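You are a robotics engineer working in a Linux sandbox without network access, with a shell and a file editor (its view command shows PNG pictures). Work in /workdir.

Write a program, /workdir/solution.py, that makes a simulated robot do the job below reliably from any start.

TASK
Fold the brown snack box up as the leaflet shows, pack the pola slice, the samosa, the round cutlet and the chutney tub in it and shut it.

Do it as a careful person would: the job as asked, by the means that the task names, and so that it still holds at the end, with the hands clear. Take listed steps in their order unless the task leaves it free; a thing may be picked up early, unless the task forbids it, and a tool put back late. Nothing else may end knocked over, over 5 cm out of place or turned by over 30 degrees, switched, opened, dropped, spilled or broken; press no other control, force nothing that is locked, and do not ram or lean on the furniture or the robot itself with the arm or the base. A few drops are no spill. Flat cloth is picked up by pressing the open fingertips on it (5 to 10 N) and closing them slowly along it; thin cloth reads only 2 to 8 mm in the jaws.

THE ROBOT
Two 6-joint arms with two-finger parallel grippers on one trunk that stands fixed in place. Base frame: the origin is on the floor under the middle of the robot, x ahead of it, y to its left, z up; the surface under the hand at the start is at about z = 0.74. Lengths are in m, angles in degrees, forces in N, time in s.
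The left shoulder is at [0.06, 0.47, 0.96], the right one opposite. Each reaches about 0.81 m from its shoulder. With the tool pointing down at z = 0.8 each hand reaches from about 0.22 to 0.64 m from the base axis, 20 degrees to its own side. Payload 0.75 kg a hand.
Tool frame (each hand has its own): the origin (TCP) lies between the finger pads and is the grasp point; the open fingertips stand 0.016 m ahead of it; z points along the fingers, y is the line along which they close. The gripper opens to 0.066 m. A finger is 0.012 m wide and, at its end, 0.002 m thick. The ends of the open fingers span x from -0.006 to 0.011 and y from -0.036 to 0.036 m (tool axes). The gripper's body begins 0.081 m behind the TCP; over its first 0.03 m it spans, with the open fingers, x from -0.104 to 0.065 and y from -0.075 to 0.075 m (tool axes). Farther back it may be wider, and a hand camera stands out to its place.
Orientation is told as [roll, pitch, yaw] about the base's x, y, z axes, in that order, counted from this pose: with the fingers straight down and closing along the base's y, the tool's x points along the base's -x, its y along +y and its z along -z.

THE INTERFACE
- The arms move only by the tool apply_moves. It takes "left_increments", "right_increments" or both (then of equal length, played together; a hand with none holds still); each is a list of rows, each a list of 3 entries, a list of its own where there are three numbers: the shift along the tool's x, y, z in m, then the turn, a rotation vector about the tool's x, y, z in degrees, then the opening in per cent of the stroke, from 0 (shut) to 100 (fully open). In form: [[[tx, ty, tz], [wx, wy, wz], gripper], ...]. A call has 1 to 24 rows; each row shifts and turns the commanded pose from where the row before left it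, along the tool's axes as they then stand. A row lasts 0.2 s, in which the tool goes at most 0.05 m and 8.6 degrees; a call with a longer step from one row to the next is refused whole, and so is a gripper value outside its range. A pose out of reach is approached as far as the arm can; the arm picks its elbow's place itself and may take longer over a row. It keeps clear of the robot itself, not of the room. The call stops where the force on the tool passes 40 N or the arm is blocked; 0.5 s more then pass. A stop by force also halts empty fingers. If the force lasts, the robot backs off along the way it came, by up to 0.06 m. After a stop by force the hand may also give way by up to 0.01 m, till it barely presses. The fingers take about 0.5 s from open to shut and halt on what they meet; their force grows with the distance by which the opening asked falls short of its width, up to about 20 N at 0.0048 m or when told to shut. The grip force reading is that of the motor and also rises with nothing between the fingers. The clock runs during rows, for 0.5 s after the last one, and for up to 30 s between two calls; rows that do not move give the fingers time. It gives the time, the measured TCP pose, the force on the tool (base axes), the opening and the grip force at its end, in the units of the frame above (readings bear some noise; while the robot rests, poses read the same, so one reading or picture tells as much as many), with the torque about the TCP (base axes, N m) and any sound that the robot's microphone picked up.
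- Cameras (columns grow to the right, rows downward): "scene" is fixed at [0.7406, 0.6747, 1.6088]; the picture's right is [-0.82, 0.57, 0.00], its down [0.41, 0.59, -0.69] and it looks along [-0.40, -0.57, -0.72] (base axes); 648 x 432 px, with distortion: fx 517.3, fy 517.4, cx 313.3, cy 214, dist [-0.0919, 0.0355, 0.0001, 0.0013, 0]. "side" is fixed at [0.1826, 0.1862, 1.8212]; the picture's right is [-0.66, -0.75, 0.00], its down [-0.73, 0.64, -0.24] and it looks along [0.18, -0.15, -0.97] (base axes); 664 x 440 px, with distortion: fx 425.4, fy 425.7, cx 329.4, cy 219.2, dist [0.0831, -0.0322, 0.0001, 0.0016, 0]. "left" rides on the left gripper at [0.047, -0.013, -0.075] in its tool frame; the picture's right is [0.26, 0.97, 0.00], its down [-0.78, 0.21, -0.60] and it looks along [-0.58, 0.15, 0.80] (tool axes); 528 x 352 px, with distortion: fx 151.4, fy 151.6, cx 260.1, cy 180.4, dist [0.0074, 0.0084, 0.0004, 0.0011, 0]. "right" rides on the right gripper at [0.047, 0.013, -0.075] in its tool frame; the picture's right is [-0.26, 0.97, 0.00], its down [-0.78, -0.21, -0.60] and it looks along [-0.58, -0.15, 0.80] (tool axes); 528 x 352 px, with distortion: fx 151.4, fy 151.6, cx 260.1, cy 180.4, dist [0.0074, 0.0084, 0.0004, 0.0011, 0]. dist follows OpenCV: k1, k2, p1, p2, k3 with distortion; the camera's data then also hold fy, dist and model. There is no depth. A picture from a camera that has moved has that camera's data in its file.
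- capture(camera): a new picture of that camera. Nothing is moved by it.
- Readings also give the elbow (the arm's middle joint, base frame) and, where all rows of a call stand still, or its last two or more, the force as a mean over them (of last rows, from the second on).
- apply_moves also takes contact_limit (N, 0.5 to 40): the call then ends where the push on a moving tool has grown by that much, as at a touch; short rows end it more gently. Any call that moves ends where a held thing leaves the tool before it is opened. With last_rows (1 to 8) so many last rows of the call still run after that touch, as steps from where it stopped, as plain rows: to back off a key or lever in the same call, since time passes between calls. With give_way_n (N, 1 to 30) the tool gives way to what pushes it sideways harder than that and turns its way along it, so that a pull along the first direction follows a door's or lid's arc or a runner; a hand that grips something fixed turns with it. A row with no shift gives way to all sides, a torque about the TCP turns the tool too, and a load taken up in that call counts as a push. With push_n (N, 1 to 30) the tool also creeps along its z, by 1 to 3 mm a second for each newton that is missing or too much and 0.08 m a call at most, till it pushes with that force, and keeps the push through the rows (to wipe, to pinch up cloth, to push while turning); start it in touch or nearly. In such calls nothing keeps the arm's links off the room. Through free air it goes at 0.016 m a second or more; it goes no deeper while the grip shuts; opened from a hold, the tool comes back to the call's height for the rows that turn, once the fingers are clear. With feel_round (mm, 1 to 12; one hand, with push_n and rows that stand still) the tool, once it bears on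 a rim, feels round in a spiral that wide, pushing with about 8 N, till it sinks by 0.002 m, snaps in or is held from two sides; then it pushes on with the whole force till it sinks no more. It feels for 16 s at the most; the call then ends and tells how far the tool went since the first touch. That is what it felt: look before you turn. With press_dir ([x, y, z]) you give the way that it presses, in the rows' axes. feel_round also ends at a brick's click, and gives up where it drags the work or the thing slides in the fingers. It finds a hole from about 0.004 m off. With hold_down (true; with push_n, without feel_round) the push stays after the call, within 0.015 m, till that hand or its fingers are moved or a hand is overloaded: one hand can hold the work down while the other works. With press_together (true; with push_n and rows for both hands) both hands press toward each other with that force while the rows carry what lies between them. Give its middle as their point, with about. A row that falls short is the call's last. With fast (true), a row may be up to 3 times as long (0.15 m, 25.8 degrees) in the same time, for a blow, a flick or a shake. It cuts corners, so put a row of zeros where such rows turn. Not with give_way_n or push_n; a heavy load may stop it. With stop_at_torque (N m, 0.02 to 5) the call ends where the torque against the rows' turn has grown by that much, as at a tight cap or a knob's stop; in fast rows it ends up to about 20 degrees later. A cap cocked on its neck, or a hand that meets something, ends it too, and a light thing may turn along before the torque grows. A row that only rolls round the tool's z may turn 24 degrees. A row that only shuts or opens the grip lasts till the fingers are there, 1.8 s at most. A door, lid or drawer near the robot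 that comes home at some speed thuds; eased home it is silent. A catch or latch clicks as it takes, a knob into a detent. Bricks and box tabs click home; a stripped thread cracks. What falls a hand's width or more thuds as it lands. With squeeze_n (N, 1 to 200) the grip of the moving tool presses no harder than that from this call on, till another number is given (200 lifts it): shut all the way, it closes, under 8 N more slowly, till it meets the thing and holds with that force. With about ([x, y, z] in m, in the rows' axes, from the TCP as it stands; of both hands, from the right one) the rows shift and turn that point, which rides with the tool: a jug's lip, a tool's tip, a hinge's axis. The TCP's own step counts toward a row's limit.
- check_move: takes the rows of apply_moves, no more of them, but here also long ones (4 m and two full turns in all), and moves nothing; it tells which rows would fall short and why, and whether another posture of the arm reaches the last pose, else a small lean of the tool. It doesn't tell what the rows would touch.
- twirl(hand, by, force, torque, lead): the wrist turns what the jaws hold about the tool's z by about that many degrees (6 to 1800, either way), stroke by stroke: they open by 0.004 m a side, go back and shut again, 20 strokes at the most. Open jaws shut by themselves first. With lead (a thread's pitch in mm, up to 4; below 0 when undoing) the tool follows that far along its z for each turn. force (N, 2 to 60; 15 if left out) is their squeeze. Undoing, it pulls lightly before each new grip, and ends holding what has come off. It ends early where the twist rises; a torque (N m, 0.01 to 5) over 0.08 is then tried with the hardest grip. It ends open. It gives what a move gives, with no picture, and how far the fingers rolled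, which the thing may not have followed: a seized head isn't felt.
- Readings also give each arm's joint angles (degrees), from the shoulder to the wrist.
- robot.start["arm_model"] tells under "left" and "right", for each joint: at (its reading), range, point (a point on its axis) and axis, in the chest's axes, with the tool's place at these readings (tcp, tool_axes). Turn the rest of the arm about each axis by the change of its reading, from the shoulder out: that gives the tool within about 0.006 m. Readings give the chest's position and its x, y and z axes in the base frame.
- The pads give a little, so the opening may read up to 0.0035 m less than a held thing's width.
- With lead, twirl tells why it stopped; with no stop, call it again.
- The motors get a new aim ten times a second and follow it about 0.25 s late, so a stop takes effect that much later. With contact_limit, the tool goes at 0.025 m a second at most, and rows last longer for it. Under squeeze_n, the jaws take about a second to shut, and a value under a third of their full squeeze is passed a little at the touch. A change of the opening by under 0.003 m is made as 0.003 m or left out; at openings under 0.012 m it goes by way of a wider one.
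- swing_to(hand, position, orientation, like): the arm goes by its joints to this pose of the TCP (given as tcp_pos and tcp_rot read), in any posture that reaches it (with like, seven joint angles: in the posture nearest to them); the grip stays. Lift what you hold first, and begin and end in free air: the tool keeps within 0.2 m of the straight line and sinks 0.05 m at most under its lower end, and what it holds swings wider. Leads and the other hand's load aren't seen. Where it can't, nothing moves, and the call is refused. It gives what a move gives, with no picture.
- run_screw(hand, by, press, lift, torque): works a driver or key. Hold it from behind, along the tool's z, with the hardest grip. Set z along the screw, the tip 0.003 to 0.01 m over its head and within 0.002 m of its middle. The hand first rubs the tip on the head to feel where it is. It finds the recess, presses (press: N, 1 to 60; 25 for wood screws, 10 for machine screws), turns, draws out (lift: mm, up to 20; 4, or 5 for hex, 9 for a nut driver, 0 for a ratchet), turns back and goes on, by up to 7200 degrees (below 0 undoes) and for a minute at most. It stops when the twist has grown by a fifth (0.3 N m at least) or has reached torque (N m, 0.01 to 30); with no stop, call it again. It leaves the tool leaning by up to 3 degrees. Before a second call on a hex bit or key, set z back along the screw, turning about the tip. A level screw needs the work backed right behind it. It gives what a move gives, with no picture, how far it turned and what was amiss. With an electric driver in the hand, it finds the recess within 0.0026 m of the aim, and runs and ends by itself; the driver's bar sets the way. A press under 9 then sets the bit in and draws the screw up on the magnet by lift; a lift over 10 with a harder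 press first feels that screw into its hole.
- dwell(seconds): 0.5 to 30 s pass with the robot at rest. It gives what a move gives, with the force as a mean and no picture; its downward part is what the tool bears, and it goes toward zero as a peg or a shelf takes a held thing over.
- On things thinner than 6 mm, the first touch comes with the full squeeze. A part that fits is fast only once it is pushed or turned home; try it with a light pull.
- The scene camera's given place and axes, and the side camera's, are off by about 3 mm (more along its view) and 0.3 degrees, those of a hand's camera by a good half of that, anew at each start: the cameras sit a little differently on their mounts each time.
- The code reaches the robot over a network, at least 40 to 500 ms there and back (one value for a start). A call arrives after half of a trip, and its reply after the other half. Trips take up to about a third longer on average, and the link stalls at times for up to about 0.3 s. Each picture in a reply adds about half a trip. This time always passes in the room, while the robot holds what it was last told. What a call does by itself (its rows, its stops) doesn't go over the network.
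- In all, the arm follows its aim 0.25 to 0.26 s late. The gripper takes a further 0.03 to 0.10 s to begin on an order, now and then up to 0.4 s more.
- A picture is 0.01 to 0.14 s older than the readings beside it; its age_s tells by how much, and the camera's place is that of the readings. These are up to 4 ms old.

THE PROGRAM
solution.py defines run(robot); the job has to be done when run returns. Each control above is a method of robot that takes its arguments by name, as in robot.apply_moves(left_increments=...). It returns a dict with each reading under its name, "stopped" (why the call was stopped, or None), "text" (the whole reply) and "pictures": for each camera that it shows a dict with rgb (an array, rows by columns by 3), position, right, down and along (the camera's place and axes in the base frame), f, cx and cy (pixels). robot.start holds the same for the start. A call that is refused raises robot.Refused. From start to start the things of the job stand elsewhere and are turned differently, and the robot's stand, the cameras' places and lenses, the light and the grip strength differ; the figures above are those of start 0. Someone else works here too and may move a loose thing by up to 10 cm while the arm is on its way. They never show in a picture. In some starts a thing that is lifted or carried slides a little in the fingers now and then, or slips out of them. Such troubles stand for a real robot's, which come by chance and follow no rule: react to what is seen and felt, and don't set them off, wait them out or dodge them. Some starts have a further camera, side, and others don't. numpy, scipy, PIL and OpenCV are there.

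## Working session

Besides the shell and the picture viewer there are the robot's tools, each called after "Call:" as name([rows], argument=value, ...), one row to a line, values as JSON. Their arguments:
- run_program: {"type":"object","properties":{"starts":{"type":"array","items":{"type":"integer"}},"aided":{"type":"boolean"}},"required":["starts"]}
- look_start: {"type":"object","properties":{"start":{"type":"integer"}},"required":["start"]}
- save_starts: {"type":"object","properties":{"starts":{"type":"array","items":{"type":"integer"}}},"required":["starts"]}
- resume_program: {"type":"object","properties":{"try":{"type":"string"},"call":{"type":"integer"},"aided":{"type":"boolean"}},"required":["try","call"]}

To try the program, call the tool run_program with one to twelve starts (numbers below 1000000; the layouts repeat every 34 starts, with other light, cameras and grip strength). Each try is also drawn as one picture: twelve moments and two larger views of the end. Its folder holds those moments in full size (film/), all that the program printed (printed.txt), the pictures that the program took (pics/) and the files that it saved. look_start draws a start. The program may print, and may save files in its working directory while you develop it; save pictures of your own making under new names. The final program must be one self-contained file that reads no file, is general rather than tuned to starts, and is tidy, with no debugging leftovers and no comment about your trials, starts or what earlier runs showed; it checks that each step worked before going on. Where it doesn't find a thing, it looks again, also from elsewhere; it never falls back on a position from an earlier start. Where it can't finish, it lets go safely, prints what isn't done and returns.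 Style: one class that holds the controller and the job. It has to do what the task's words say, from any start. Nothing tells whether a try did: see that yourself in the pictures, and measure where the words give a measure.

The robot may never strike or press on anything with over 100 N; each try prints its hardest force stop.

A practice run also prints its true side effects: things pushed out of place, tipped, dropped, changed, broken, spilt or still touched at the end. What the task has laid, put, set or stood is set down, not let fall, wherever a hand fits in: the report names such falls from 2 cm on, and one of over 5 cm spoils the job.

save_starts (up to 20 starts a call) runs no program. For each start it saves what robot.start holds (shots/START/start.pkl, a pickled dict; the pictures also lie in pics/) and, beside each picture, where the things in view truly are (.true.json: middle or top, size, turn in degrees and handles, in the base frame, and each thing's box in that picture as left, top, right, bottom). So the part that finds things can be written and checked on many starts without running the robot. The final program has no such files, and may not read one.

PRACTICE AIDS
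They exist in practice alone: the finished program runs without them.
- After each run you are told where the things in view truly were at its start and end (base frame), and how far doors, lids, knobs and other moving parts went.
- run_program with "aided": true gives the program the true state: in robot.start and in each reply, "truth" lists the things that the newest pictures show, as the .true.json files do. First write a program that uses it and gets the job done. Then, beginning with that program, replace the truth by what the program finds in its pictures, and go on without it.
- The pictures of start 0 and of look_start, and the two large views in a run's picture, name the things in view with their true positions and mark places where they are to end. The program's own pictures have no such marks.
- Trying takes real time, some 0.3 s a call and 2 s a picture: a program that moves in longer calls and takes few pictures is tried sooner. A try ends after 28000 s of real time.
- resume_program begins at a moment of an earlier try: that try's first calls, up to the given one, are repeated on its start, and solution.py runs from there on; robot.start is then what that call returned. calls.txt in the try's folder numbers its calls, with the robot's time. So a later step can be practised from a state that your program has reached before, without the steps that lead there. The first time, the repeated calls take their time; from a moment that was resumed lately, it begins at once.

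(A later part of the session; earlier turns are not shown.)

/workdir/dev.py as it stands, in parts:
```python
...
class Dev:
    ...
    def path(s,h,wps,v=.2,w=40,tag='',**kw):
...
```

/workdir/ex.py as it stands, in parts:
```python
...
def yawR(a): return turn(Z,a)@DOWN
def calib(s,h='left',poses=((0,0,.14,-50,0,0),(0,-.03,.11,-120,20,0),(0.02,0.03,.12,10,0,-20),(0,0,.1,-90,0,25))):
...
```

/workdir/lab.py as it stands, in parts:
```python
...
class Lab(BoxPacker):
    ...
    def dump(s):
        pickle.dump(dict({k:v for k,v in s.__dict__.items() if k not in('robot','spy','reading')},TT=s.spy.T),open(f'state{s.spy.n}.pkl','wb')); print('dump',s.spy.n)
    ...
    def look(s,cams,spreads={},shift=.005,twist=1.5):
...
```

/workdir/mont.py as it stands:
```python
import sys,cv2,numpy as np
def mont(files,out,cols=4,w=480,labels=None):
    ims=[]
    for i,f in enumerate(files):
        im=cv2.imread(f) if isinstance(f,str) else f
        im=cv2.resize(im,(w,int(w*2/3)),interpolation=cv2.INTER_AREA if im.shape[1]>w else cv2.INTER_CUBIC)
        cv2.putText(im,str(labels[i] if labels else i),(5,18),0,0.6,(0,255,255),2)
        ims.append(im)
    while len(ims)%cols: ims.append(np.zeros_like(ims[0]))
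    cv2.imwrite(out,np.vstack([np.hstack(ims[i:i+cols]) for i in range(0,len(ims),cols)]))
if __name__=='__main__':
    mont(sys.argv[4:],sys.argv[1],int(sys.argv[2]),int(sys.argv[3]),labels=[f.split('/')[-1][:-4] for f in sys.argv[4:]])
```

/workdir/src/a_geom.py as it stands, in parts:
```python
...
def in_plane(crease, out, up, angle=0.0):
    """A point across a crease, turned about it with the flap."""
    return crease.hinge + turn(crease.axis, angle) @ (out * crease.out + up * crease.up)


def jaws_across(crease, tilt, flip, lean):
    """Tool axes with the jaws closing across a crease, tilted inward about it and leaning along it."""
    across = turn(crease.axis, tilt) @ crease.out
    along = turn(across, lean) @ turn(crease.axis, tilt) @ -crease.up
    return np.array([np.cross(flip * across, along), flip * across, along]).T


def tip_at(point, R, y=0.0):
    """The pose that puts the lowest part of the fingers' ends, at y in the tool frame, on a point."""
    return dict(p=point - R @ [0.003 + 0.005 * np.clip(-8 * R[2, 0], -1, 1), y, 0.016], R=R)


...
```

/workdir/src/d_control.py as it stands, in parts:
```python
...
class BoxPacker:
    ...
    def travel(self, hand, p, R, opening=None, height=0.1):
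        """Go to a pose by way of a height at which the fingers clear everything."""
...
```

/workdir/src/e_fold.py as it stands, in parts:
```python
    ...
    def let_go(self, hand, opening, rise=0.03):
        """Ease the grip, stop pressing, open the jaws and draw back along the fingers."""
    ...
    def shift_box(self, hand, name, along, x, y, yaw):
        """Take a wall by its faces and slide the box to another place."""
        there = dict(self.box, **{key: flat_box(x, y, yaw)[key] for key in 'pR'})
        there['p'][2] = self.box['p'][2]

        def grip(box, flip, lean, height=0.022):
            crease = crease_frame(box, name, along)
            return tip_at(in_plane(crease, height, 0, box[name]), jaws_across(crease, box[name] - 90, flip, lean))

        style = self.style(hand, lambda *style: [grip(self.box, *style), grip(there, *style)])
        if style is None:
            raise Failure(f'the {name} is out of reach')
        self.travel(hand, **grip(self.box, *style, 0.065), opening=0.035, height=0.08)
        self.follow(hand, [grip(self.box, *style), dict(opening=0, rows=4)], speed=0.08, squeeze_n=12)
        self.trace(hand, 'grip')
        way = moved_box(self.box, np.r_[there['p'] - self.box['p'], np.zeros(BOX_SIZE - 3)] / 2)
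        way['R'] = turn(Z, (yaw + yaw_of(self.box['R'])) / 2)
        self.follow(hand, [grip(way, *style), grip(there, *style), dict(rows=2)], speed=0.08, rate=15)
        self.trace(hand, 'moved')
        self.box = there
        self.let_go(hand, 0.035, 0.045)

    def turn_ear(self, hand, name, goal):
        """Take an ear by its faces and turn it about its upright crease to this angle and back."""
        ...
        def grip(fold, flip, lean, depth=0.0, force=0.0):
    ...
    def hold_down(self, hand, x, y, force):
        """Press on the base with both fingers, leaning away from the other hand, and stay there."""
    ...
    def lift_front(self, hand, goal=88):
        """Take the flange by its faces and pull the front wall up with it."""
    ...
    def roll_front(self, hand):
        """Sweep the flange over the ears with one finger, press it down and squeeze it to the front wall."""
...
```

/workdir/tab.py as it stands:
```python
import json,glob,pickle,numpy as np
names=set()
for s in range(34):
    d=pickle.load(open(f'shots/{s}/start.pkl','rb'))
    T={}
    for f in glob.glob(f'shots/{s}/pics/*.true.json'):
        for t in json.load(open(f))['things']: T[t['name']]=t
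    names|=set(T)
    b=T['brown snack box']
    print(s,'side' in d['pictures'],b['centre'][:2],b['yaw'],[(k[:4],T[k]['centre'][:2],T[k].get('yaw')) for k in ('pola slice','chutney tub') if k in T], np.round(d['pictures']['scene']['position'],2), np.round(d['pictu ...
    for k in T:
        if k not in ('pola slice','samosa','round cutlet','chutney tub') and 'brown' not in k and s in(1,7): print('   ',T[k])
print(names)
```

```bash
cd /workdir; cat lab.py ex.py; cat o.sh lp.sh
```

```text
import os,sys,pickle,glob
exec(''.join(open(f).read() for f in sorted(glob.glob('/workdir/src/[a-y]_*.py'))))
np.set_printoptions(precision=4,suppress=True,linewidth=220)
TN={'front':'front wall','top':'wall top','inner':'inner wall','back':'back wall','lid':'lid','tuck':'lid flap','near side':'left side','far side':'right side','near front ear':'left front ear','far front ear':'right front ear','near back ear':'left back ear','far back ear':'right back ear','near wing':'left lid wing','far wing':'right lid wing'}
def I(v): return ','.join(str(int(round(x))) for x in v)
def short(k): return ''.join(w[0] for w in k.split()) if ' ' in k else k
def draw(view,box,scale=1):
    im=cv2.resize(view['rgb'].clip(0,255).astype('u1')[...,::-1],None,fx=scale,fy=scale,interpolation=cv2.INTER_CUBIC)
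    r=visible_rims(view,panel_frames(box))
    if len(r['index']):
        off,cl=find_edges(view,r,3)
        for p,b,o,c in zip(r['pixel'],r['bare'],off,cl):
            col=((0,255,0) if b else (255,255,0)) if c>.3 and abs(o)<1.6 else (0,0,255)
            cv2.circle(im,tuple(np.round(((p+.5)*scale-.5)*16).astype(int)),int(14*scale**.5),col,-1,cv2.LINE_AA,4)
    cs,_=cv2.findContours(cv2.resize(view['hidden'],None,fx=scale,fy=scale).astype('u1'),0,2); cv2.drawContours(im,cs,-1,(255,0,255),1)
    return im
class Spy:
    def __init__(s,robot):
        s.r=robot; s.start=robot.start; s.Refused=robot.Refused; s.T={}; s.n=0; s.up(robot.start); s.log=[]
    def up(s,r):
        for t in r.get('truth') or []: s.T[t['name'].replace('brown snack box','').strip()]=t
    def __getattr__(s,k):
        def f(**kw):
            r=getattr(s.r,k)(**kw); s.up(r); s.n+=1
            if r.get('stopped') or 'out of reach' in r['text']: print('   !!',s.n,k,r.get('stopped'),[l for l in r['text'].split('\n') if 'reach' in l])
            snd=[l for l in r['text'].split('\n') if 'sound' in l or 'heard' in l or 'click' in l or 'thud' in l]
            if snd: print('   ~~',s.n,snd)
            return r
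        return f
class Lab(BoxPacker):
    def __init__(s,robot,run=None,n=0):
        sys.stdout=open('out.txt','w',buffering=1); s.spy=s.robot=Spy(robot); s.k=0
        if run: s.load(run,n)
        else: super().__init__(s.spy)
    def tbox(s,box=None):
        T=s.spy.T; b=dict(box or s.box or flat_box(0,0,0))
        if '' in T: b['p']=np.array(T['']['centre'][:2]+[.7415]); b['R']=turn(Z,T['']['yaw'])
        for k,n in TN.items():
            if n in T: b[k]=T[n]['now']
        return b
    def ang(s):
        T=s.spy.T
        if '' not in T: return ''
        b=T['']; return f"T{b['centre'][:2]} {b['yaw']:.0f} "+(f"tilt{b['tilt']} " if b['tilt'] else '')+' '.join(f"{short(k)}={T[n]['now']}" for k,n in TN.items() if n in T and abs(T[n]['now'])>1.5)
    def show(s,h,tag=''):
        r=s.reading; p,R=s.pose(h); a,A=s.aimed(h); Rb=s.box['R']
        print(f"{s.spy.n:3d} {tag} {h[0]}",I(Rb.T@(p-s.at(0,0,0))*1e3),'e',I(Rb.T@(p-a)*1e3),'F',I(Rb.T@r[h+'_wrist_force']),'o',round(r[h+'_opening']*1e3,1),round(r[h+'_grasp_force']),s.ang())
    def accept(s,fit):
        super().accept(fit); b=s.box; t=s.tbox()
        print(f"{s.spy.n:3d} fit{s.k} {fit.found:.0f} {fit.share:.2f} d",np.round((b['p']-t['p'])*1e3,1)[:2],round(yaw_of(b['R'])-yaw_of(t['R']),1),' '.join(f"{short(k)}={b[k]:.0f}/{t[k]:.0f}" for k in CREASES if abs(b[k])+abs(t[k])>2))
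        for i,v in enumerate(fit.views):
            v=moved_view(v,v['position'] if v['tool'] is None else v['tool'][0],fit.state[BOX_SIZE+6*i:][:6])
            cv2.imwrite(f'fit{s.k:03d}_{i}.jpg',draw(v,b,1.5))
        s.k+=1
    def tlook(s,cams,shift=.003,twist=1,creases={},reaches=(8,5,3,3),truth=True):
        views=[s.view(c) for c in cams]; b=s.box
        if truth:
            t=s.tbox(); b=dict(b,**{k:t[k] for k in CREASES})
            if np.linalg.norm(t['p']-b['p'])>.012 or abs(yaw_of(t['R'])-yaw_of(b['R']))>2: b=t; shift=.01; twist=3
        s.accept(s.fit(views,b,shift,twist,creases,reaches))
    def dump(s):
        pickle.dump(dict({k:v for k,v in s.__dict__.items() if k not in('robot','spy','reading')},TT=s.spy.T),open(f'state{s.spy.n}.pkl','wb')); print('dump',s.spy.n)
    def load(s,run,n):
        s.__dict__.update(pickle.load(open(f'/workdir/runs/{run}/state{n}.pkl','rb'))); s.spy.T=s.TT; s.spy.up(s.spy.start); s.note(s.spy.start); s.spy.n=n
    def trace(s,h,tag): s.show(h,tag)
    def look(s,cams,spreads={},shift=.005,twist=1.5):
        views=[s.view(c) for c in cams]; t=s.tbox(); b=dict(s.box)
        if np.linalg.norm(t['p']-b['p'])>.015 or abs(yaw_of(t['R'])-yaw_of(b['R']))>3: print('   reseed'); b.update(p=t['p']+[.003,.002,0],R=t['R']); shift=.008
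        b.update({k:t[k] for k in CREASES})
        f=s.fit(views,b,shift,twist,{k:3 for k in CREASES if abs(t[k])>3 or k in spreads},(8,5,3,3)); s.accept(f)
        for k,(lo,hi) in spreads.items():
            if hi>lo:
                vs=[moved_view(v,v['position'] if v['tool'] is None else v['tool'][0],f.state[BOX_SIZE+6*i:][:6]) for i,v in enumerate(views)]
                A=np.arange(lo,hi,3.); S=np.array([fold_score(vs,dict(s.box,**{k:a}),k) for a in A]); far=abs(A-A[S.argmax()])>8
                print('   scan',k,A[S.argmax()].round(),S.max().round(),S[far].max().round() if far.any() else '', 'true',t[k])
        for k in CREASES:
            if abs(s.box[k]-t[k])>4: print('   off',k,s.box[k],t[k]); s.box[k]=t[k]
        pickle.dump((views,s.box,t),open(f'look{s.k-1:03d}.pkl','wb')) if 0 else None
from lab import *
WIDE=(25,25,25,16,16,12,8,5,3,3)
def yawR(a): return turn(Z,a)@DOWN
def calib(s,h='left',poses=((0,0,.14,-50,0,0),(0,-.03,.11,-120,20,0),(0.02,0.03,.12,10,0,-20),(0,0,.1,-90,0,25))):
    for i,(x,y,z,a,tx,ty) in enumerate(poses):
        s.move(h,p=s.at(x,y,z),R=spin(np.radians([tx,ty,0]))@yawR(a),opening=STROKE)
        v=[s.view(h)]
        if i==0:
            pic=s.robot.capture(camera=h)['pictures'][h]
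            f=s.fit([s.view(h,pic)],s.box,0,0,{},WIDE); d=s.doubt; s.accept(f); s.doubt=d; v=[s.view(h,pic)]
            s.arms[h].aim=s.arms[h].aim
        s.accept(s.fit(v,s.box,0,0,{},(12,8,5,3,3))); s.show(h,'cal')
    print('err',s.arms[h].error)
def begin(s):
    s.box=s.tbox(); s.sync('left'); s.sync('right')
    s.move('right',p=np.array([.3,-.42,1.05]),R=yawR(0)); s.move('left',p=np.array([.3,.42,1.05]),R=yawR(0))
    s.tlook(list(s.fixed),.01,3)
def pinch(s,h,name,along,length,flip=1,plan=None,rate=30,press=14,squeeze=8,w0=.066):
    P=PANELS[name]; Rb=s.box['R']; u=Rb@P['out']; ax=Rb@P['axis']
    hinge=s.at(*(P['crease']+along*P['axis']+CARD/2*Z))
    I=hinge+u*(length+.004-w0)+CARD/2*Z
    def stop(phi,w,I,lift=0):
        d=turn(ax,phi)@u; z=turn(ax,phi)@-Z; y=d*flip; R=np.array([np.cross(y,z),y,z]).T
        return dict(p=I+d*w/2-R@[.003,0,.016]+lift*Z,R=R)
    def ld(st,pt,n): F=-n*Z; return np.r_[F,np.cross(pt-st['p'],F)]
    s.move(h,**stop(-1.8,w0,I,.05),opening=w0); s.move(h,**stop(-1.8,w0,I,.008)); s.settle(h); s.show(h,'hover')
    s.tlook([h]); hinge=s.at(*(P['crease']+along*P['axis']+CARD/2*Z)); I=hinge+u*(length+.004-w0)+CARD/2*Z
    s.move(h,**stop(-1.8,w0,I,.005)); s.settle(h); s.show(h,'hover')
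    st=stop(-1.8,w0,I); s.follow(h,[st,dict(load=ld(st,I,8),rows=3)],speed=.03); s.show(h,'press')
    s.follow(h,[dict(opening=w0-.006,rows=3)]); s.show(h,'close'); s.follow(h,[dict(load=ld(st,I,press),rows=2)]); s.show(h,'press')
    s.follow(h,[dict(opening=0,rows=5)],squeeze_n=squeeze); s.show(h,'shut')
    w=s.reading[h+'_opening']; a=w-length
    I=hinge-u*a+CARD/2*Z
    s.dump()
    for grp in plan:
        sts=[]
        for th in grp:
            E=hinge+turn(ax,th)@(u*length-CARD/2*Z); v=E-I; phi=np.degrees(np.arctan2(v[2],v@u)); w=np.linalg.norm(v)
            st=stop(phi,w,I); sts.append(dict(st,load=ld(st,I,press+min(th,8)*.8)))
        s.follow(h,sts,speed=.2,rate=rate); s.show(h,f'th{th} {w*1e3:.1f} tq {(s.box["R"].T@s.reading[h+"_ft_torque"])@P["axis"]:.2f}')
        if s.reading[h+'_opening']<.04: break
    s.spy.capture(camera='scene'); s.spy.capture(camera=h)
    s.follow(h,[dict(load=np.zeros(6))])
    s.follow(h,[dict(opening=STROKE,rows=3)],squeeze_n=200); s.show(h,'open')
    s.follow(h,[dict(load=np.zeros(6)),dict(p=s.aimed(h)[0]-s.aimed(h)[1][:,2]*.06)],speed=.05); s.show(h,'up')
    for i in range(1): s.note(s.spy.dwell(seconds=3)); s.show(h,'dwell')

def pinch2(s,h,name,along,length,flip,cycles,press=28,squeeze=15,w0=.066,tilt=-3):
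    P=PANELS[name]
    def geo():
        Rb=s.box['R']; return Rb@P['out'],Rb@P['axis'],s.at(*(P['crease']+along*P['axis']+CARD/2*Z))
    u,ax,hinge=geo(); I=hinge+u*(length+.004-w0)+CARD/2*Z
    def stop(phi,w,I,lift=0):
        d=turn(ax,phi)@u; z=turn(ax,phi)@-Z; y=d*flip; R=np.array([np.cross(y,z),y,z]).T
        return dict(p=I+d*w/2-R@[.003,0,.016]+lift*Z,R=R)
    def ld(st,pt,n): F=-n*Z; return np.r_[F,np.cross(pt-st['p'],F)]
    s.move(h,**stop(tilt,w0,I,.05),opening=w0)
    for plan in cycles:
        s.move(h,**stop(tilt,w0,I,.012)); s.tlook([h],.004,1); u,ax,hinge=geo(); I=hinge+u*(length+.004-w0)+CARD/2*Z
        s.move(h,**stop(tilt,w0,I,.005)); s.settle(h)
        st=stop(tilt,w0,I); s.follow(h,[st,dict(load=ld(st,I+u*.025,7),rows=2)],speed=.03)
        s.follow(h,[dict(opening=w0-.009,rows=3)],squeeze_n=200); s.show(h,'close')
        s.follow(h,[dict(load=ld(st,I+u*.008,press),rows=2),dict(opening=0,rows=3)],squeeze_n=squeeze); s.show(h,'shut')
        w=s.reading[h+'_opening']; I2=hinge-u*(w-length)+CARD/2*Z
        for grp in plan:
            sts=[]
            for th in grp:
                E=hinge+turn(ax,th)@(u*length-CARD/2*Z); v=E-I2; phi=np.degrees(np.arctan2(v[2],v@u)); w=np.linalg.norm(v)
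                st=stop(phi,w,I2); sts.append(dict(st,load=ld(st,I2,press+min(th,8)*1)))
            s.follow(h,sts,speed=.2,rate=30); s.show(h,f'th{th} {w*1e3:.1f} tq {(s.box["R"].T@s.reading[h+"_ft_torque"])@P["axis"]:.2f}')
            if s.reading[h+'_opening']<.04: break
        s.follow(h,[dict(load=ld(st,I2,5))],squeeze_n=squeeze)
        s.follow(h,[dict(opening=STROKE,load=np.zeros(6),rows=3)],squeeze_n=200)
        if s.reading['stopped']: s.follow(h,[dict(opening=STROKE,rows=3)])
        s.move(h,p=s.aimed(h)[0]+.02*Z); s.sync(h); s.show(h,'open')

def bend(s,h,name,along,length,flip,phis,press=15,squeeze=200,tilt=-2,a=.006):
    P=PANELS[name]
    def geo():
        Rb=s.box['R']; return Rb@P['out'],Rb@P['axis'],s.at(*(P['crease']+along*P['axis']+CARD/2*Z))
    def stop(phi,w,I,lift=0):
        d=turn(ax,phi)@u; z=turn(ax,phi)@-Z; y=d*flip; R=np.array([np.cross(y,z),y,z]).T
        return dict(p=I+d*w/2-R@[.003,0,.016]+lift*Z,R=R)
    def ld(st,pt,n): F=-n*Z; return np.r_[F,np.cross(pt-st['p'],F)]
    u,ax,hinge=geo(); th=s.tbox()[name]; w0=min(.066,max(.025,length*np.cos(np.radians(th))+a+.012)); I=hinge-u*a+CARD/2*Z
    s.move(h,**stop(tilt,w0,I,.06),opening=w0); s.tlook([h,'scene'],.004,1,{name:2}); u,ax,hinge=geo(); I=hinge-u*a+CARD/2*Z
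    s.move(h,**stop(tilt,w0,I,.005)); s.settle(h)
    st=stop(tilt,w0,I); s.follow(h,[st,dict(load=ld(st,I,press),rows=2)],speed=.03); s.show(h,'press')
    I=hinge-u*.002+CARD/2*Z; w=w0
    for i in range(2):
        w1=.006 if i==0 else s.reading[h+'_opening']+.002
        st=stop(tilt,w1,I); s.follow(h,[dict(st,load=ld(st,I,press),opening=w+(0-w)*t if i==0 else 0) for t in ((.25,.5,.75,1) if 0 else (1,))]+[dict(rows=3)],squeeze_n=squeeze,speed=.03); s.show(h,'shut')
    for phi in phis:
        w=s.reading[h+'_opening']+.002; I=hinge-u*.002+CARD/2*Z+max(phi,0)/50*(.004*Z-.004*u)
        st=stop(phi,w,I); s.follow(h,[dict(st,load=ld(st,I,press*.6))],rate=25); s.show(h,f'phi{phi} tq {(s.box["R"].T@s.reading[h+"_ft_torque"])@P["axis"]:.2f}')
    st=stop(tilt,w,I); s.follow(h,[dict(st,load=ld(st,I,press*.5))],rate=25)
    s.follow(h,[dict(opening=w0,rows=2),dict(load=np.zeros(6))],squeeze_n=200)
    if s.reading['stopped']: s.follow(h,[dict(opening=w0,rows=3)])
    s.move(h,p=s.aimed(h)[0]+.06*Z); s.sync(h); s.show(h,'open')

def face(s,h,name,along,flip,r,seq,squeeze=200,press=5):
    P=PANELS[name]
    def geo():
        Rb=s.box['R']; return Rb@P['out'],Rb@P['axis'],s.at(*(P['crease']+along*P['axis']+CARD/2*Z))
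    def stop(th,r):
        d=turn(ax,th-90)@u; z=turn(ax,th-90)@-Z; y=d*flip; R=np.array([np.cross(y,z),y,z]).T
        return dict(p=hinge-z*r-R@[.003,0,.016],R=R)
    u,ax,hinge=geo(); th=s.tbox()[name]; t0=max(th,75)
    s.move(h,**stop(t0,.07),opening=.035); s.tlook([h],.004,1,{name:2}); u,ax,hinge=geo()
    s.move(h,**stop(t0,r),speed=.06); s.follow(h,[dict(opening=0,rows=4)],squeeze_n=squeeze); s.show(h,'grip')
    for t in seq:
        if t<0: s.note(s.spy.dwell(seconds=-t))
        else: s.follow(h,[dict(stop(t,r),load=np.r_[0,0,-press,0,0,0])],rate=25)
        s.show(h,f'th{t} tq {(s.box["R"].T@s.reading[h+"_ft_torque"])@P["axis"]:.2f}')
    s.follow(h,[dict(stop(t0+5,r),load=np.zeros(6))],rate=25); s.show(h,f'back tq {(s.box["R"].T@s.reading[h+"_ft_torque"])@P["axis"]:.2f}')
    s.follow(h,[dict(opening=.04,rows=3)],squeeze_n=200); s.show(h,'open')
    s.move(h,**stop(t0+5,.07)); s.show(h,'up')
#!/bin/bash
r=$(ls -d runs/* | tail -1); cat $r/out.txt | cut -c1-${1:-330}
#!/bin/bash
# montage of the pictures of the newest run (skipping the start ones): lp.sh cols width [pattern]
r=$(ls -d runs/* | tail -1); python3 mont.py v/a.png ${1:-3} ${2:-600} $(ls $r/pics/*.png | grep -v /000_ | grep -E "${3:-.}")
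```

View /workdir/start0/pics/000_scene.png

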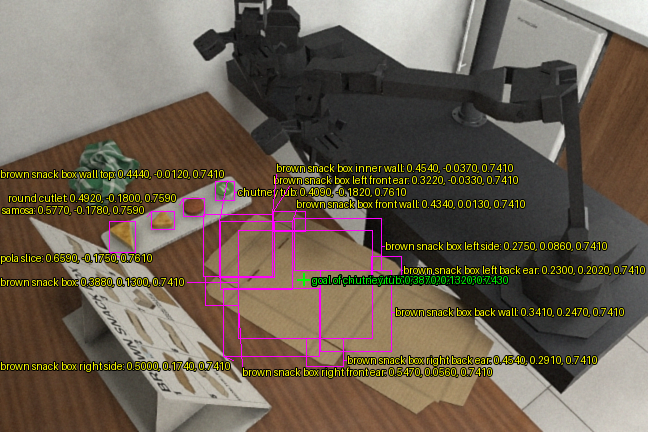

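```bash
cd /workdir; ls runs/025_start3 runs/025_start3/film; cat runs/025_start3/out.txt | cut -c1-260 | tail -40; python3 tab.py | head -40
```

```text
runs/025_start3:
calls.txt
film
film.png
fit020_0.jpg
fit021_0.jpg
fit022_0.jpg
fit023_0.jpg
fit024_0.jpg
fit025_0.jpg
out.txt
pics
printed.txt
solution.py
state190.pkl
state250.pkl

runs/025_start3/film:
00_281s.png
01_297s.png
02_314s.png
03_331s.png
04_354s.png
05_374s.png
06_374s.png
07_394s.png
08_416s.png
09_442s.png
10_469s.png
11_483s.png
190 fit20 86 0.71 d [3.8 0.7] 0.4 ns=69/69 nfe=69/70 nbe=70/70 fs=72/70 ffe=79/78 fbe=71/71
   scan far front ear 78.0 10.0 5.0 true 78.1
dump 190
192 fit21 108 0.81 d [4.  1.1] 0.2 ns=69/69 nfe=70/70 nbe=70/70 fs=69/70 ffe=77/78 fbe=71/71
198 touch l 4,-175,18 e 1,1,-1 F -3,4,5 o 56.2 5 T[0.395, 0.201] 1 ns=69.1 fs=69.4 nfe=69.4 ffe=78.0 nbe=70.1 fbe=71.0
199 pinch l 4,-174,18 e 1,1,-1 F 2,-5,29 o 55.8 16 T[0.395, 0.201] 1 ns=69.1 fs=69.4 nfe=69.4 ffe=78.0 nbe=70.1 fbe=71.0
200 rock 8 l 4,-171,23 e 1,3,-1 F 4,-7,19 o 55.3 15 T[0.395, 0.201] 1 top=6.6 inner=6.6 ns=69.1 fs=69.4 nfe=69.4 ffe=78.0 nbe=70.1 fbe=71.0
201 rock 20 l 2,-166,27 e -1,3,-2 F 5,-8,18 o 49.0 15 T[0.395, 0.204] 0 top=10.8 inner=12.7 ns=69.1 fs=69.4 nfe=69.3 ffe=77.9 nbe=70.1 fbe=70.9
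202 rock 31 l 1,-159,30 e -2,2,-1 F 6,-8,19 o 48.4 14 T[0.397, 0.207] -1 top=10.8 inner=24.6 ns=69.1 fs=69.4 nfe=69.3 ffe=77.9 nbe=69.7 fbe=70.8
203 rock 42 l 1,-153,32 e -2,2,-1 F 5,-7,24 o 46.9 13 T[0.397, 0.207] -1 top=7.4 inner=39.9 ns=69.1 fs=69.4 nfe=69.3 ffe=77.9 nbe=69.7 fbe=70.8
205 off 44 l 4,-140,48 e 1,2,1 F 3,-3,-3 o 65.8 0 T[0.397, 0.212] -1 inner=15.0 ns=69.0 fs=69.4 nfe=69.3 ffe=77.9 nbe=69.7 fbe=70.8
207 fit22 90 0.75 d [3.1 1.7] 0.7 inner=15/15 ns=69/69 nfe=67/69 nbe=70/70 fs=70/69 ffe=77/78 fbe=71/71
213 touch l 4,-175,18 e 1,0,0 F -2,2,8 o 55.3 6 T[0.397, 0.209] -1 inner=15.0 ns=69.0 fs=69.3 nfe=69.2 ffe=77.8 nbe=69.7 fbe=70.8
214 pinch l 4,-175,18 e 1,0,1 F -1,1,23 o 55.2 12 T[0.397, 0.209] -1 inner=15.1 ns=69.0 fs=69.3 nfe=69.2 ffe=77.8 nbe=69.7 fbe=70.8
215 rock 8 l 3,-173,22 e 0,1,0 F 2,-4,5 o 41.5 10 T[0.396, 0.215] -1 top=3.3 inner=24.6 ns=69.0 fs=69.3 nfe=69.0 ffe=77.6 nbe=69.7 fbe=70.7
216 rock 20 l 0,-166,27 e -3,-3,2 F 3,-6,7 o 38.6 12 T[0.397, 0.218] -2 top=5.1 inner=34.8 ns=69.0 fs=69.3 nfe=69.0 ffe=77.6 nbe=69.5 fbe=70.7
217 rock 31 l 1,-160,30 e -2,-3,3 F 2,-4,10 o 38.2 13 T[0.397, 0.219] -2 top=7.6 inner=43.7 ns=69.0 fs=69.3 nfe=69.0 ffe=77.6 nbe=69.5 fbe=70.7
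218 rock 42 l 1,-155,32 e -2,-3,4 F 1,-3,16 o 37.4 12 T[0.397, 0.219] -2 top=5.7 inner=57.3 ns=69.0 fs=69.3 nfe=69.0 ffe=77.6 nbe=69.5 fbe=70.7
220 off 59 l 2,-138,45 e -1,0,2 F 3,-3,-3 o 65.5 0 T[0.397, 0.229] -2 inner=25.8 ns=69.0 fs=69.3 nfe=69.0 ffe=77.6 nbe=69.5 fbe=70.6
   reseed
222 fit23 90 0.78 d [3.5 2. ] 0.1 inner=26/26 ns=69/69 nfe=69/69 nbe=69/70 fs=71/69 ffe=77/78 fbe=71/71
226 touch l 4,-173,17 e 1,1,0 F 2,-2,14 o 51.4 1 T[0.397, 0.227] -2 inner=25.8 ns=69.0 fs=69.3 nfe=69.0 ffe=77.6 nbe=69.5 fbe=70.6
227 pinch l 4,-173,17 e 1,1,0 F -1,0,26 o 50.8 12 T[0.397, 0.227] -2 inner=25.8 ns=69.0 fs=69.2 nfe=69.0 ffe=77.6 nbe=69.5 fbe=70.6
228 rock 8 l 4,-171,22 e 1,0,0 F 1,-4,6 o 37.0 8 T[0.397, 0.232] -2 top=2.5 inner=37.7 ns=69.0 fs=69.2 nfe=68.9 ffe=77.5 nbe=69.4 fbe=70.5
229 rock 20 l 2,-164,27 e -1,-3,2 F 3,-5,10 o 33.5 11 T[0.398, 0.235] -3 top=3.2 inner=50.0 ns=69.0 fs=69.2 nfe=68.9 ffe=77.5 nbe=69.4 fbe=70.5
230 rock 31 l 2,-158,32 e -1,-3,6 F 1,-4,13 o 28.9 11 T[0.398, 0.235] -3 top=5.7 inner=63.2 ns=69.0 fs=69.2 nfe=68.9 ffe=77.5 nbe=69.4 fbe=70.5
231 rock 42 l 3,-152,32 e 0,-3,7 F -2,2,24 o 27.6 13 T[0.398, 0.235] -3 top=1.7 inner=79.8 ns=69.0 fs=69.2 nfe=68.9 ffe=77.5 nbe=69.4 fbe=70.5
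233 off 70 l 5,-133,40 e 2,2,0 F 2,-2,-3 o 58.1 0 T[0.398, 0.248] -3 inner=39.0 ns=68.9 fs=69.2 nfe=68.8 ffe=77.4 nbe=69.3 fbe=70.4
   reseed
235 fit24 90 0.78 d [3.5 2.5] 0.1 inner=40/39 ns=69/69 nfe=69/69 nbe=69/69 fs=68/69 ffe=77/77 fbe=70/70
240 touch l 5,-172,17 e 2,-1,0 F -2,3,9 o 44.4 2 T[0.398, 0.246] -3 inner=38.9 ns=68.9 fs=69.2 nfe=68.8 ffe=77.4 nbe=69.3 fbe=70.4
241 pinch l 7,-159,18 e 4,11,1 F -4,7,30 o 13.4 12 T[0.399, 0.242] -3 top=8.2 inner=70.8 ns=68.9 fs=69.2 nfe=68.8 ffe=77.4 nbe=69.3 fbe=70.4
242 rock 8 l 2,-153,20 e -1,0,0 F 4,-4,6 o 7.6 7 T[0.397, 0.249] -4 top=16.7 inner=75.1 ns=68.9 fs=69.2 nfe=68.7 ffe=77.3 nbe=69.3 fbe=70.4
243 rock 20 l 1,-148,20 e -2,-1,1 F 4,-6,7 o 5.8 12 T[0.396, 0.25] -4 top=20.5 inner=87.5 ns=68.9 fs=69.2 nfe=68.7 ffe=77.3 nbe=69.3 fbe=70.4
244 rock 31 l 0,-145,20 e -3,-2,1 F 3,-4,6 o 2.4 13 T[0.396, 0.252] -4 top=16.1 inner=102.2 ns=68.9 fs=69.2 nfe=68.7 ffe=77.3 nbe=69.3 fbe=70.4
245 rock 42 l 1,-142,18 e -2,-3,2 F 2,-3,17 o 2.2 11 T[0.396, 0.252] -4 top=18.6 inner=110.6 ns=68.9 fs=69.2 nfe=68.7 ffe=77.3 nbe=69.2 fbe=70.4
246 back l 1,-155,20 e -2,-4,2 F -4,3,10 o 2.3 12 T[0.396, 0.252] -4 top=4.5 inner=79.8 ns=68.9 fs=69.2 nfe=68.7 ffe=77.3 nbe=69.2 fbe=70.4
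248 off 130 l 1,-155,38 e -2,-2,0 F 0,0,-2 o 32.4 1 T[0.396, 0.253] -4 top=6.2 inner=58.0 ns=68.9 fs=69.2 nfe=68.7 ffe=77.3 nbe=69.2 fbe=70.4
250 fit25 80 0.67 d [3.  1.1] 0.6 top=6/6 inner=58/58 ns=68/69 nfe=69/69 nbe=69/69 fs=67/69 ffe=75/77 fbe=70/70
dump 250
0 True [0.388, 0.13] 22.0 [('pola', [0.659, -0.175], -89.0), ('chut', [0.409, -0.182], -89.0)] [0.74 0.67 1.61] [0.18 0.19 1.82]
1 True [0.453, 0.095] -8.0 [('pola', [0.338, -0.275], 97.0), ('chut', [0.587, -0.245], 97.0)] [0.25 0.75 1.47] [0.1  0.05 1.74]
    {'name': 'small white board', 'centre': [0.462, -0.26, 0.745], 'size': [0.11, 0.34, 0.01], 'yaw': 97.0, 'tilt': 0, 'foot_top_z': [0.74, 0.75], 'box': [-49, -28, 117, 146]}
2 True [0.443, 0.119] 10.0 [('pola', [0.556, -0.198], -77.0), ('chut', [0.313, -0.256], -77.0)] [-0.   -0.42  1.6 ] [-0.1  -0.09  2.1 ]
3 True [0.351, 0.113] 0.0 [('pola', [0.344, -0.199], 71.0), ('chut', [0.58, -0.28], 71.0)] [-0.04 -0.37  1.64] [-0.11  0.23  2.12]
4 True [0.41, 0.144] -25.0 [('pola', [0.382, -0.2], 85.0), ('chut', [0.631, -0.221], 85.0)] [0.26 0.81 1.52] [0.24 0.09 1.81]
5 True [0.431, 0.117] 8.0 [('pola', [0.438, -0.215], 83.0), ('chut', [0.686, -0.246], 83.0)] [0.04 1.04 1.71] [ 0.12 -0.    1.79]
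6 True [0.349, 0.02] -9.0 [('pola', [0.59, -0.346], -91.0), ('chut', [0.34, -0.342], -91.0)] [-0.01 -0.48  1.62] [-0.02 -0.06  2.12]
7 True [0.364, 0.141] -1.0 [('pola', [0.557, -0.161], -72.0), ('chut', [0.319, -0.237], -72.0)] [ 0.09 -0.38  1.65] [-0.02  0.    2.13]
    {'name': 'green napkin', 'centre': [0.588, -0.414, 0.763], 'corners': [[0.514, -0.522, 0.759], [0.583, -0.562, 0.754], [0.668, -0.391, 0.778], [0.621, -0.31, 0.741]], 'top_z': 0.816, 'own_corners': [[0.603, -0.417, 0.741], [0.621, -0.31, 0.741], [0.556, -0.345, 0.754], [0.571, -0.533, 0.741]], 'lies_open': 0.23}
    {'name': 'small white board', 'centre': [0.438, -0.2, 0.745], 'size': [0.11, 0.34, 0.01], 'yaw': -72.0, 'tilt': 0, 'foot_top_z': [0.74, 0.75], 'box': [-49, -28, 125, 137]}
8 True [0.432, 0.145] 23.0 [('pola', [0.533, -0.151], -89.0), ('chut', [0.283, -0.154], -89.0)] [ 0.02 -0.37  1.63] [0.04 0.12 2.15]
9 True [0.369, 0.126] 6.0 [('pola', [0.287, -0.21], 96.0), ('chut', [0.536, -0.183], 96.0)] [ 0.08 -0.41  1.62] [ 0.46 -0.02  2.15]
10 True [0.409, 0.177] 23.0 [('pola', [0.555, -0.202], -93.0), ('chut', [0.305, -0.189], -93.0)] [ 0.08 -0.35  1.66] [0.63 0.17 2.19]
11 True [0.43, 0.128] 25.0 [('pola', [0.309, -0.288], 98.0), ('chut', [0.557, -0.254], 98.0)] [ 0.76 -0.33  1.68] [0.2  0.05 1.85]
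12 True [0.33, 0.108] 7.0 [('pola', [0.32, -0.241], 88.0), ('chut', [0.569, -0.251], 88.0)] [0.29 0.83 1.49] [ 0.09 -0.08  1.79]
13 True [0.472, 0.078] -19.0 [('pola', [0.658, -0.2], -87.0), ('chut', [0.408, -0.214], -87.0)] [-0.02 -0.36  1.51] [0.12 0.18 2.1 ]
14 True [0.385, 0.176] 1.0 [('pola', [0.559, -0.197], -95.0), ('chut', [0.31, -0.176], -95.0)] [-0.02  0.86  1.4 ] [0.2  0.05 1.83]
15 True [0.459, 0.092] 8.0 [('pola', [0.558, -0.199], -89.0), ('chut', [0.308, -0.205], -89.0)] [-0.12 -0.33  1.52] [0.62 0.12 1.78]
16 True [0.348, 0.172] 15.0 [('pola', [0.387, -0.151], 9.0), ('chut', [0.429, -0.398], 9.0)] [ 0.24 -0.54  1.73] [0.56 0.05 1.92]
17 True [0.393, 0.122] 32.0 [('pola', [0.539, -0.193], -101.0), ('chut', [0.294, -0.144], -101.0)] [ 0.69 -0.41  1.57] [ 0.12 -0.02  1.79]
18 True [0.457, 0.031] -2.0 [('pola', [0.552, -0.284], -100.0), ('chut', [0.306, -0.241], -100.0)] [ 0.1  -0.43  1.64] [ 0.05 -0.06  2.13]
19 True [0.392, 0.117] 22.0 [('pola', [0.357, -0.266], 104.0), ('chut', [0.599, -0.206], 104.0)] [ 0.09 -0.38  1.68] [0.69 0.33 1.79]
20 True [0.376, 0.196] 36.0 [('pola', [0.358, -0.228], 94.0), ('chut', [0.608, -0.21], 94.0)] [0.72 1.   1.86] [0.03 0.09 1.84]
21 True [0.282, 0.041] -21.0 [('pola', [0.325, -0.263], 106.0), ('chut', [0.565, -0.195], 106.0)] [0.63 0.73 1.38] [ 0.08 -0.05  1.75]
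22 True [0.396, 0.133] -22.0 [('pola', [0.551, -0.187], -94.0), ('chut', [0.302, -0.172], -94.0)] [-0.28 -0.31  1.87] [0.3  0.35 1.79]
23 True [0.358, 0.072] -17.0 [('pola', [0.334, -0.202], 84.0), ('chut', [0.583, -0.227], 84.0)] [0.23 0.79 1.47] [ 0.08 -0.04  2.11]
24 True [0.432, 0.162] -7.0 [('pola', [0.349, -0.217], 85.0), ('chut', [0.598, -0.237], 85.0)] [0.77 0.68 1.61] [0.09 0.01 1.79]
25 True [0.517, 0.215] -20.0 [('pola', [0.474, -0.352], -174.0), ('chut', [0.446, -0.103], -174.0)] [0.29 1.26 1.54] [0.36 0.3  1.86]
26 True [0.439, 0.092] 12.0 [('pola', [0.559, -0.199], -86.0), ('chut', [0.309, -0.215], -86.0)] [0.65 0.69 1.55] [ 0.02 -0.02  2.13]
27 True [0.452, 0.177] -18.0 [('pola', [0.38, -0.231], 104.0), ('chut', [0.623, -0.17], 104.0)] [0.14 0.82 1.46] [-0.06  0.23  2.08]
28 True [0.396, 0.123] 18.0 [('pola', [0.56, -0.196], -90.0), ('chut', [0.31, -0.197], -90.0)] [0.15 0.84 1.5 ] [-0.12 -0.08  2.09]
29 True [0.488, 0.135] -8.0 [('pola', [0.65, -0.176], -90.0), ('chut', [0.4, -0.178], -90.0)] [ 0.46 -0.5   1.64] [0.22 0.08 1.84]
30 True [0.489, 0.174] 2.0 [('pola', [0.554, -0.195], -89.0), ('chut', [0.304, -0.198], -89.0)] [0.43 0.78 1.63] [-0.09  0.01  2.12]
31 True [0.474, 0.173] -12.0 [('pola', [0.681, -0.237], -94.0), ('chut', [0.431, -0.222], -94.0)] [ 0.15 -0.47  1.56] [0.3  0.05 1.84]
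32 True [0.401, 0.105] -9.0 [('pola', [0.55, -0.157], -86.0), ('chut', [0.301, -0.176], -86.0)] [-0.   -0.27  1.63] [0.75 0.04 2.1 ]
33 True [0.428, 0.066] -15.0 [('pola', [0.684, -0.278], -100.0), ('chut', [0.438, -0.236], -100.0)] [0.14 0.71 1.52] [-0.03  0.15  2.11]
{'brown snack box left lid wing', 'brown snack box back wall', 'brown snack box inside', 'brown snack box wall top', 'brown snack box right front ear', 'brown snack box', 'brown snack box left back ear', 'samosa', 'brown snack box right side', 'small white board', 'brown snack box right back ear', 'brown snack box left side', 'chutney tub', 'round cutlet', 'pola slice', 'brown snack box inner wall', 'brown snack box front wall', 'brown snack box left front ear', 'green napkin', 'brown snack box lid'}
```

```bash
cd /workdir; ls v | head -60; python3 mont.py v/a.png 2 660 runs/025_start3/film/11_483s.png runs/025_start3/fit025_0.jpg
```

```text
a.png
b.png
blank.png
```

View /workdir/v/a.png

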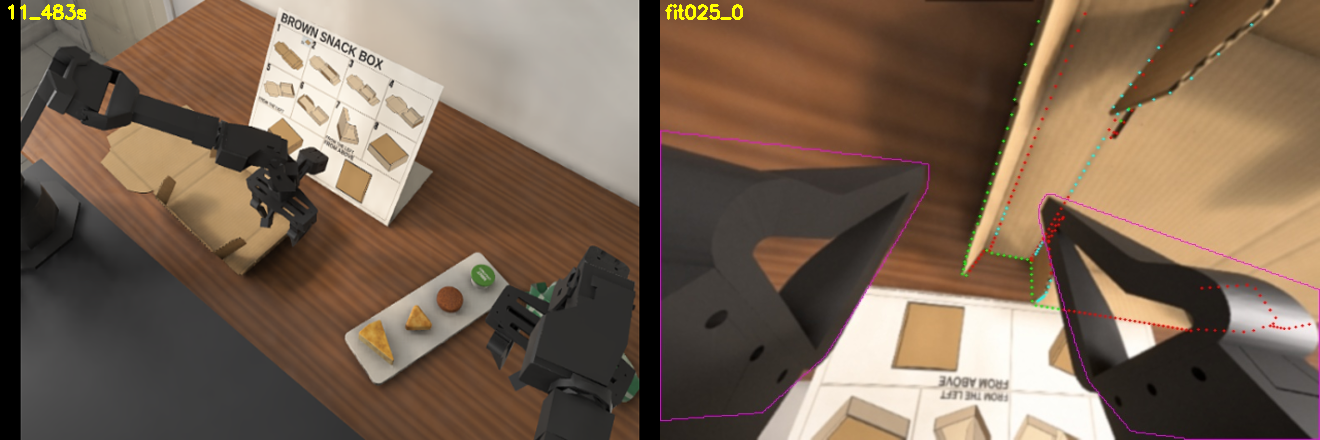

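```bash
cd /workdir; python3 - <<'E'
import re
s=open('src/e_fold.py').read()
s=s.replace("""            return tip_at(in_plane(crease, height, 0, box[name]), jaws_across(crease, box[name] - 90, flip, lean))
""","""            return tip_at(in_plane(crease, 0.003, height), jaws_across(crease, 0, flip, lean))
""")
s=s.replace("self.travel(hand, **grip(self.box, *style, 0.065), opening=0.035, height=0.08)","self.travel(hand, **grip(self.box, *style, 0.065), opening=0.055, height=0.08)")
s=s.replace("        self.let_go(hand, 0.035, 0.045)\n\n    def turn_ear","        self.let_go(hand, 0.05, 0.045)\n\n    def turn_ear")
open('src/e_fold.py','w').write(s)
E
cat > solution.py <<'E'
import sys; sys.path.insert(0,'/workdir')
from ex import *
def run(robot):
    s=Lab(robot,'025_start3',250)
    s.shift_box('left','near side',.0,.385,.12,3); s.look(['left']); s.dump()
    s.travel('left',np.array([.33,.42,.98]),yawR(0))
    calib(s,'right',((0,-.13,.15,30,20,0),(0,-.17,.12,100,20,0),(0.02,-.15,.13,-20,10,-20),(0,-.16,.12,60,15,20)))
    s.look(['right']); s.dump()
    s.travel('right',s.at(0,-.25,.16),yawR(0))
    s.hold_down('left',0,.04,25); s.dump()
    s.lift_front('right'); s.look(['right']); s.dump()
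    s.roll_front('right'); s.look(['right']); s.dump()
E
```

```text
(no output)
```

Call:
resume_program(try="025_start3", call=250, aided=true)

```text
start 3: the program ran to its end; ended at 565 s after 45 calls; force stops 1, the hardest at 40 N; side effects: snack box inner is still touched; picture: runs/026_start3/film.png
truly, at the start (base frame, m): brown snack box middle [0.351, 0.113, 0.741], turned 0.0 degrees; pola slice middle [0.344, -0.199, 0.761], turned 71.0 degrees; brown snack box inside top [0.351, 0.115, 0.743], turned 0.0 degrees; samosa middle [0.422, -0.225, 0.759], turned 71.0 degrees; round cutlet middle [0.502, -0.253, 0.759], turned -109.0 degrees; chutney tub middle [0.58, -0.28, 0.761], turned 71.0 degrees; brown snack box front wall middle [0.35, -0.012, 0.741], turned to -0.0 degrees (shut 90.0, open 0.0); brown snack box wall top middle [0.35, -0.04, 0.741], turned to -0.0 degrees (shut 90.0, open 0.0); brown snack box left side middle [0.23, 0.114, 0.741], turned to 0.0 degrees (shut 90.0, open 0.0); brown snack box right side middle [0.471, 0.113, 0.741], turned to 0.0 degrees (shut 90.0, open 0.0); brown snack box inner wall middle [0.35, -0.067, 0.741], turned to 0.0 degrees (shut 90.0, open 0.0); brown snack box left front ear middle [0.23, -0.013, 0.741], turned to -0.0 degrees (shut 90.0, open 0.0); brown snack box right front ear middle [0.471, -0.015, 0.741], turned to -0.0 degrees (shut 90.0, open 0.0); brown snack box back wall middle [0.351, 0.239, 0.741], turned to -0.0 degrees (shut 90.0, open 0.0); small white board middle [0.462, -0.239, 0.745], turned 71.0 degrees; brown snack box left back ear middle [0.231, 0.239, 0.741], turned to 0.0 degrees (shut 90.0, open 0.0)
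truly, at the end (base frame, m): brown snack box middle [0.379, 0.138, 0.741], turned 3.0 degrees; pola slice middle [0.344, -0.199, 0.761], turned 71.0 degrees; brown snack box inside top [0.379, 0.14, 0.743], turned 3.0 degrees; samosa middle [0.422, -0.225, 0.759], turned 71.0 degrees; round cutlet middle [0.502, -0.253, 0.759], turned -109.0 degrees; chutney tub middle [0.58, -0.28, 0.761], turned 71.0 degrees; brown snack box inner wall middle [0.383, 0.035, 0.811], turned to 50.3 degrees (shut 90.0, open 0.0); brown snack box wall top middle [0.384, 0.02, 0.79], turned to 9.7 degrees (shut 90.0, open 0.0); brown snack box front wall middle [0.384, 0.029, 0.764], turned to 71.1 degrees (shut 90.0, open 0.0); brown snack box right front ear middle [0.461, 0.039, 0.774], turned to 81.8 degrees (shut 90.0, open 0.0); brown snack box back wall middle [0.373, 0.264, 0.741], turned to -0.0 degrees (shut 90.0, open 0.0); brown snack box right side middle [0.484, 0.143, 0.764], turned to 69.5 degrees (shut 90.0, open 0.0); brown snack box left front ear middle [0.306, 0.032, 0.774], turned to 81.8 degrees (shut 90.0, open 0.0); brown snack box right back ear middle [0.455, 0.249, 0.773], turned to 70.3 degrees (shut 90.0, open 0.0); brown snack box left side middle [0.274, 0.133, 0.764], turned to 69.7 degrees (shut 90.0, open 0.0); brown snack box left back ear middle [0.293, 0.242, 0.773], turned to 69.2 degrees (shut 90.0, open 0.0)
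truly, parts that move: brown snack box front wall turns from 90 (shut) to 0 (open) degrees: -0 at the start, -0.4 to 97.5 on the way, 71.1 at the end; brown snack box wall top turns from 90 (shut) to 0 (open) degrees: -0 at the start, -0 to 20.5 on the way, 9.7 at the end; brown snack box left side turns from 90 (shut) to 0 (open) degrees: 0 at the start, 0 to 88.7 on the way, 69.7 at the end; brown snack box right side turns from 90 (shut) to 0 (open) degrees: 0 at the start, 0 to 87.5 on the way, 69.5 at the end; brown snack box inner wall turns from 90 (shut) to 0 (open) degrees: 0 at the start, -0.5 to 110.6 on the way, 50.3 at the end; brown snack box left front ear turns from 90 (shut) to 0 (open) degrees: -0 at the start, -0 to 118.6 on the way, 81.8 at the end; brown snack box right front ear turns from 90 (shut) to 0 (open) degrees: -0 at the start, -1.4 to 137.4 on the way, 81.8 at the end; brown snack box back wall turns from 90 (shut) to 0 (open) degrees: -0 at the start, -1.4 to 0.2 on the way, -0 at the end
```

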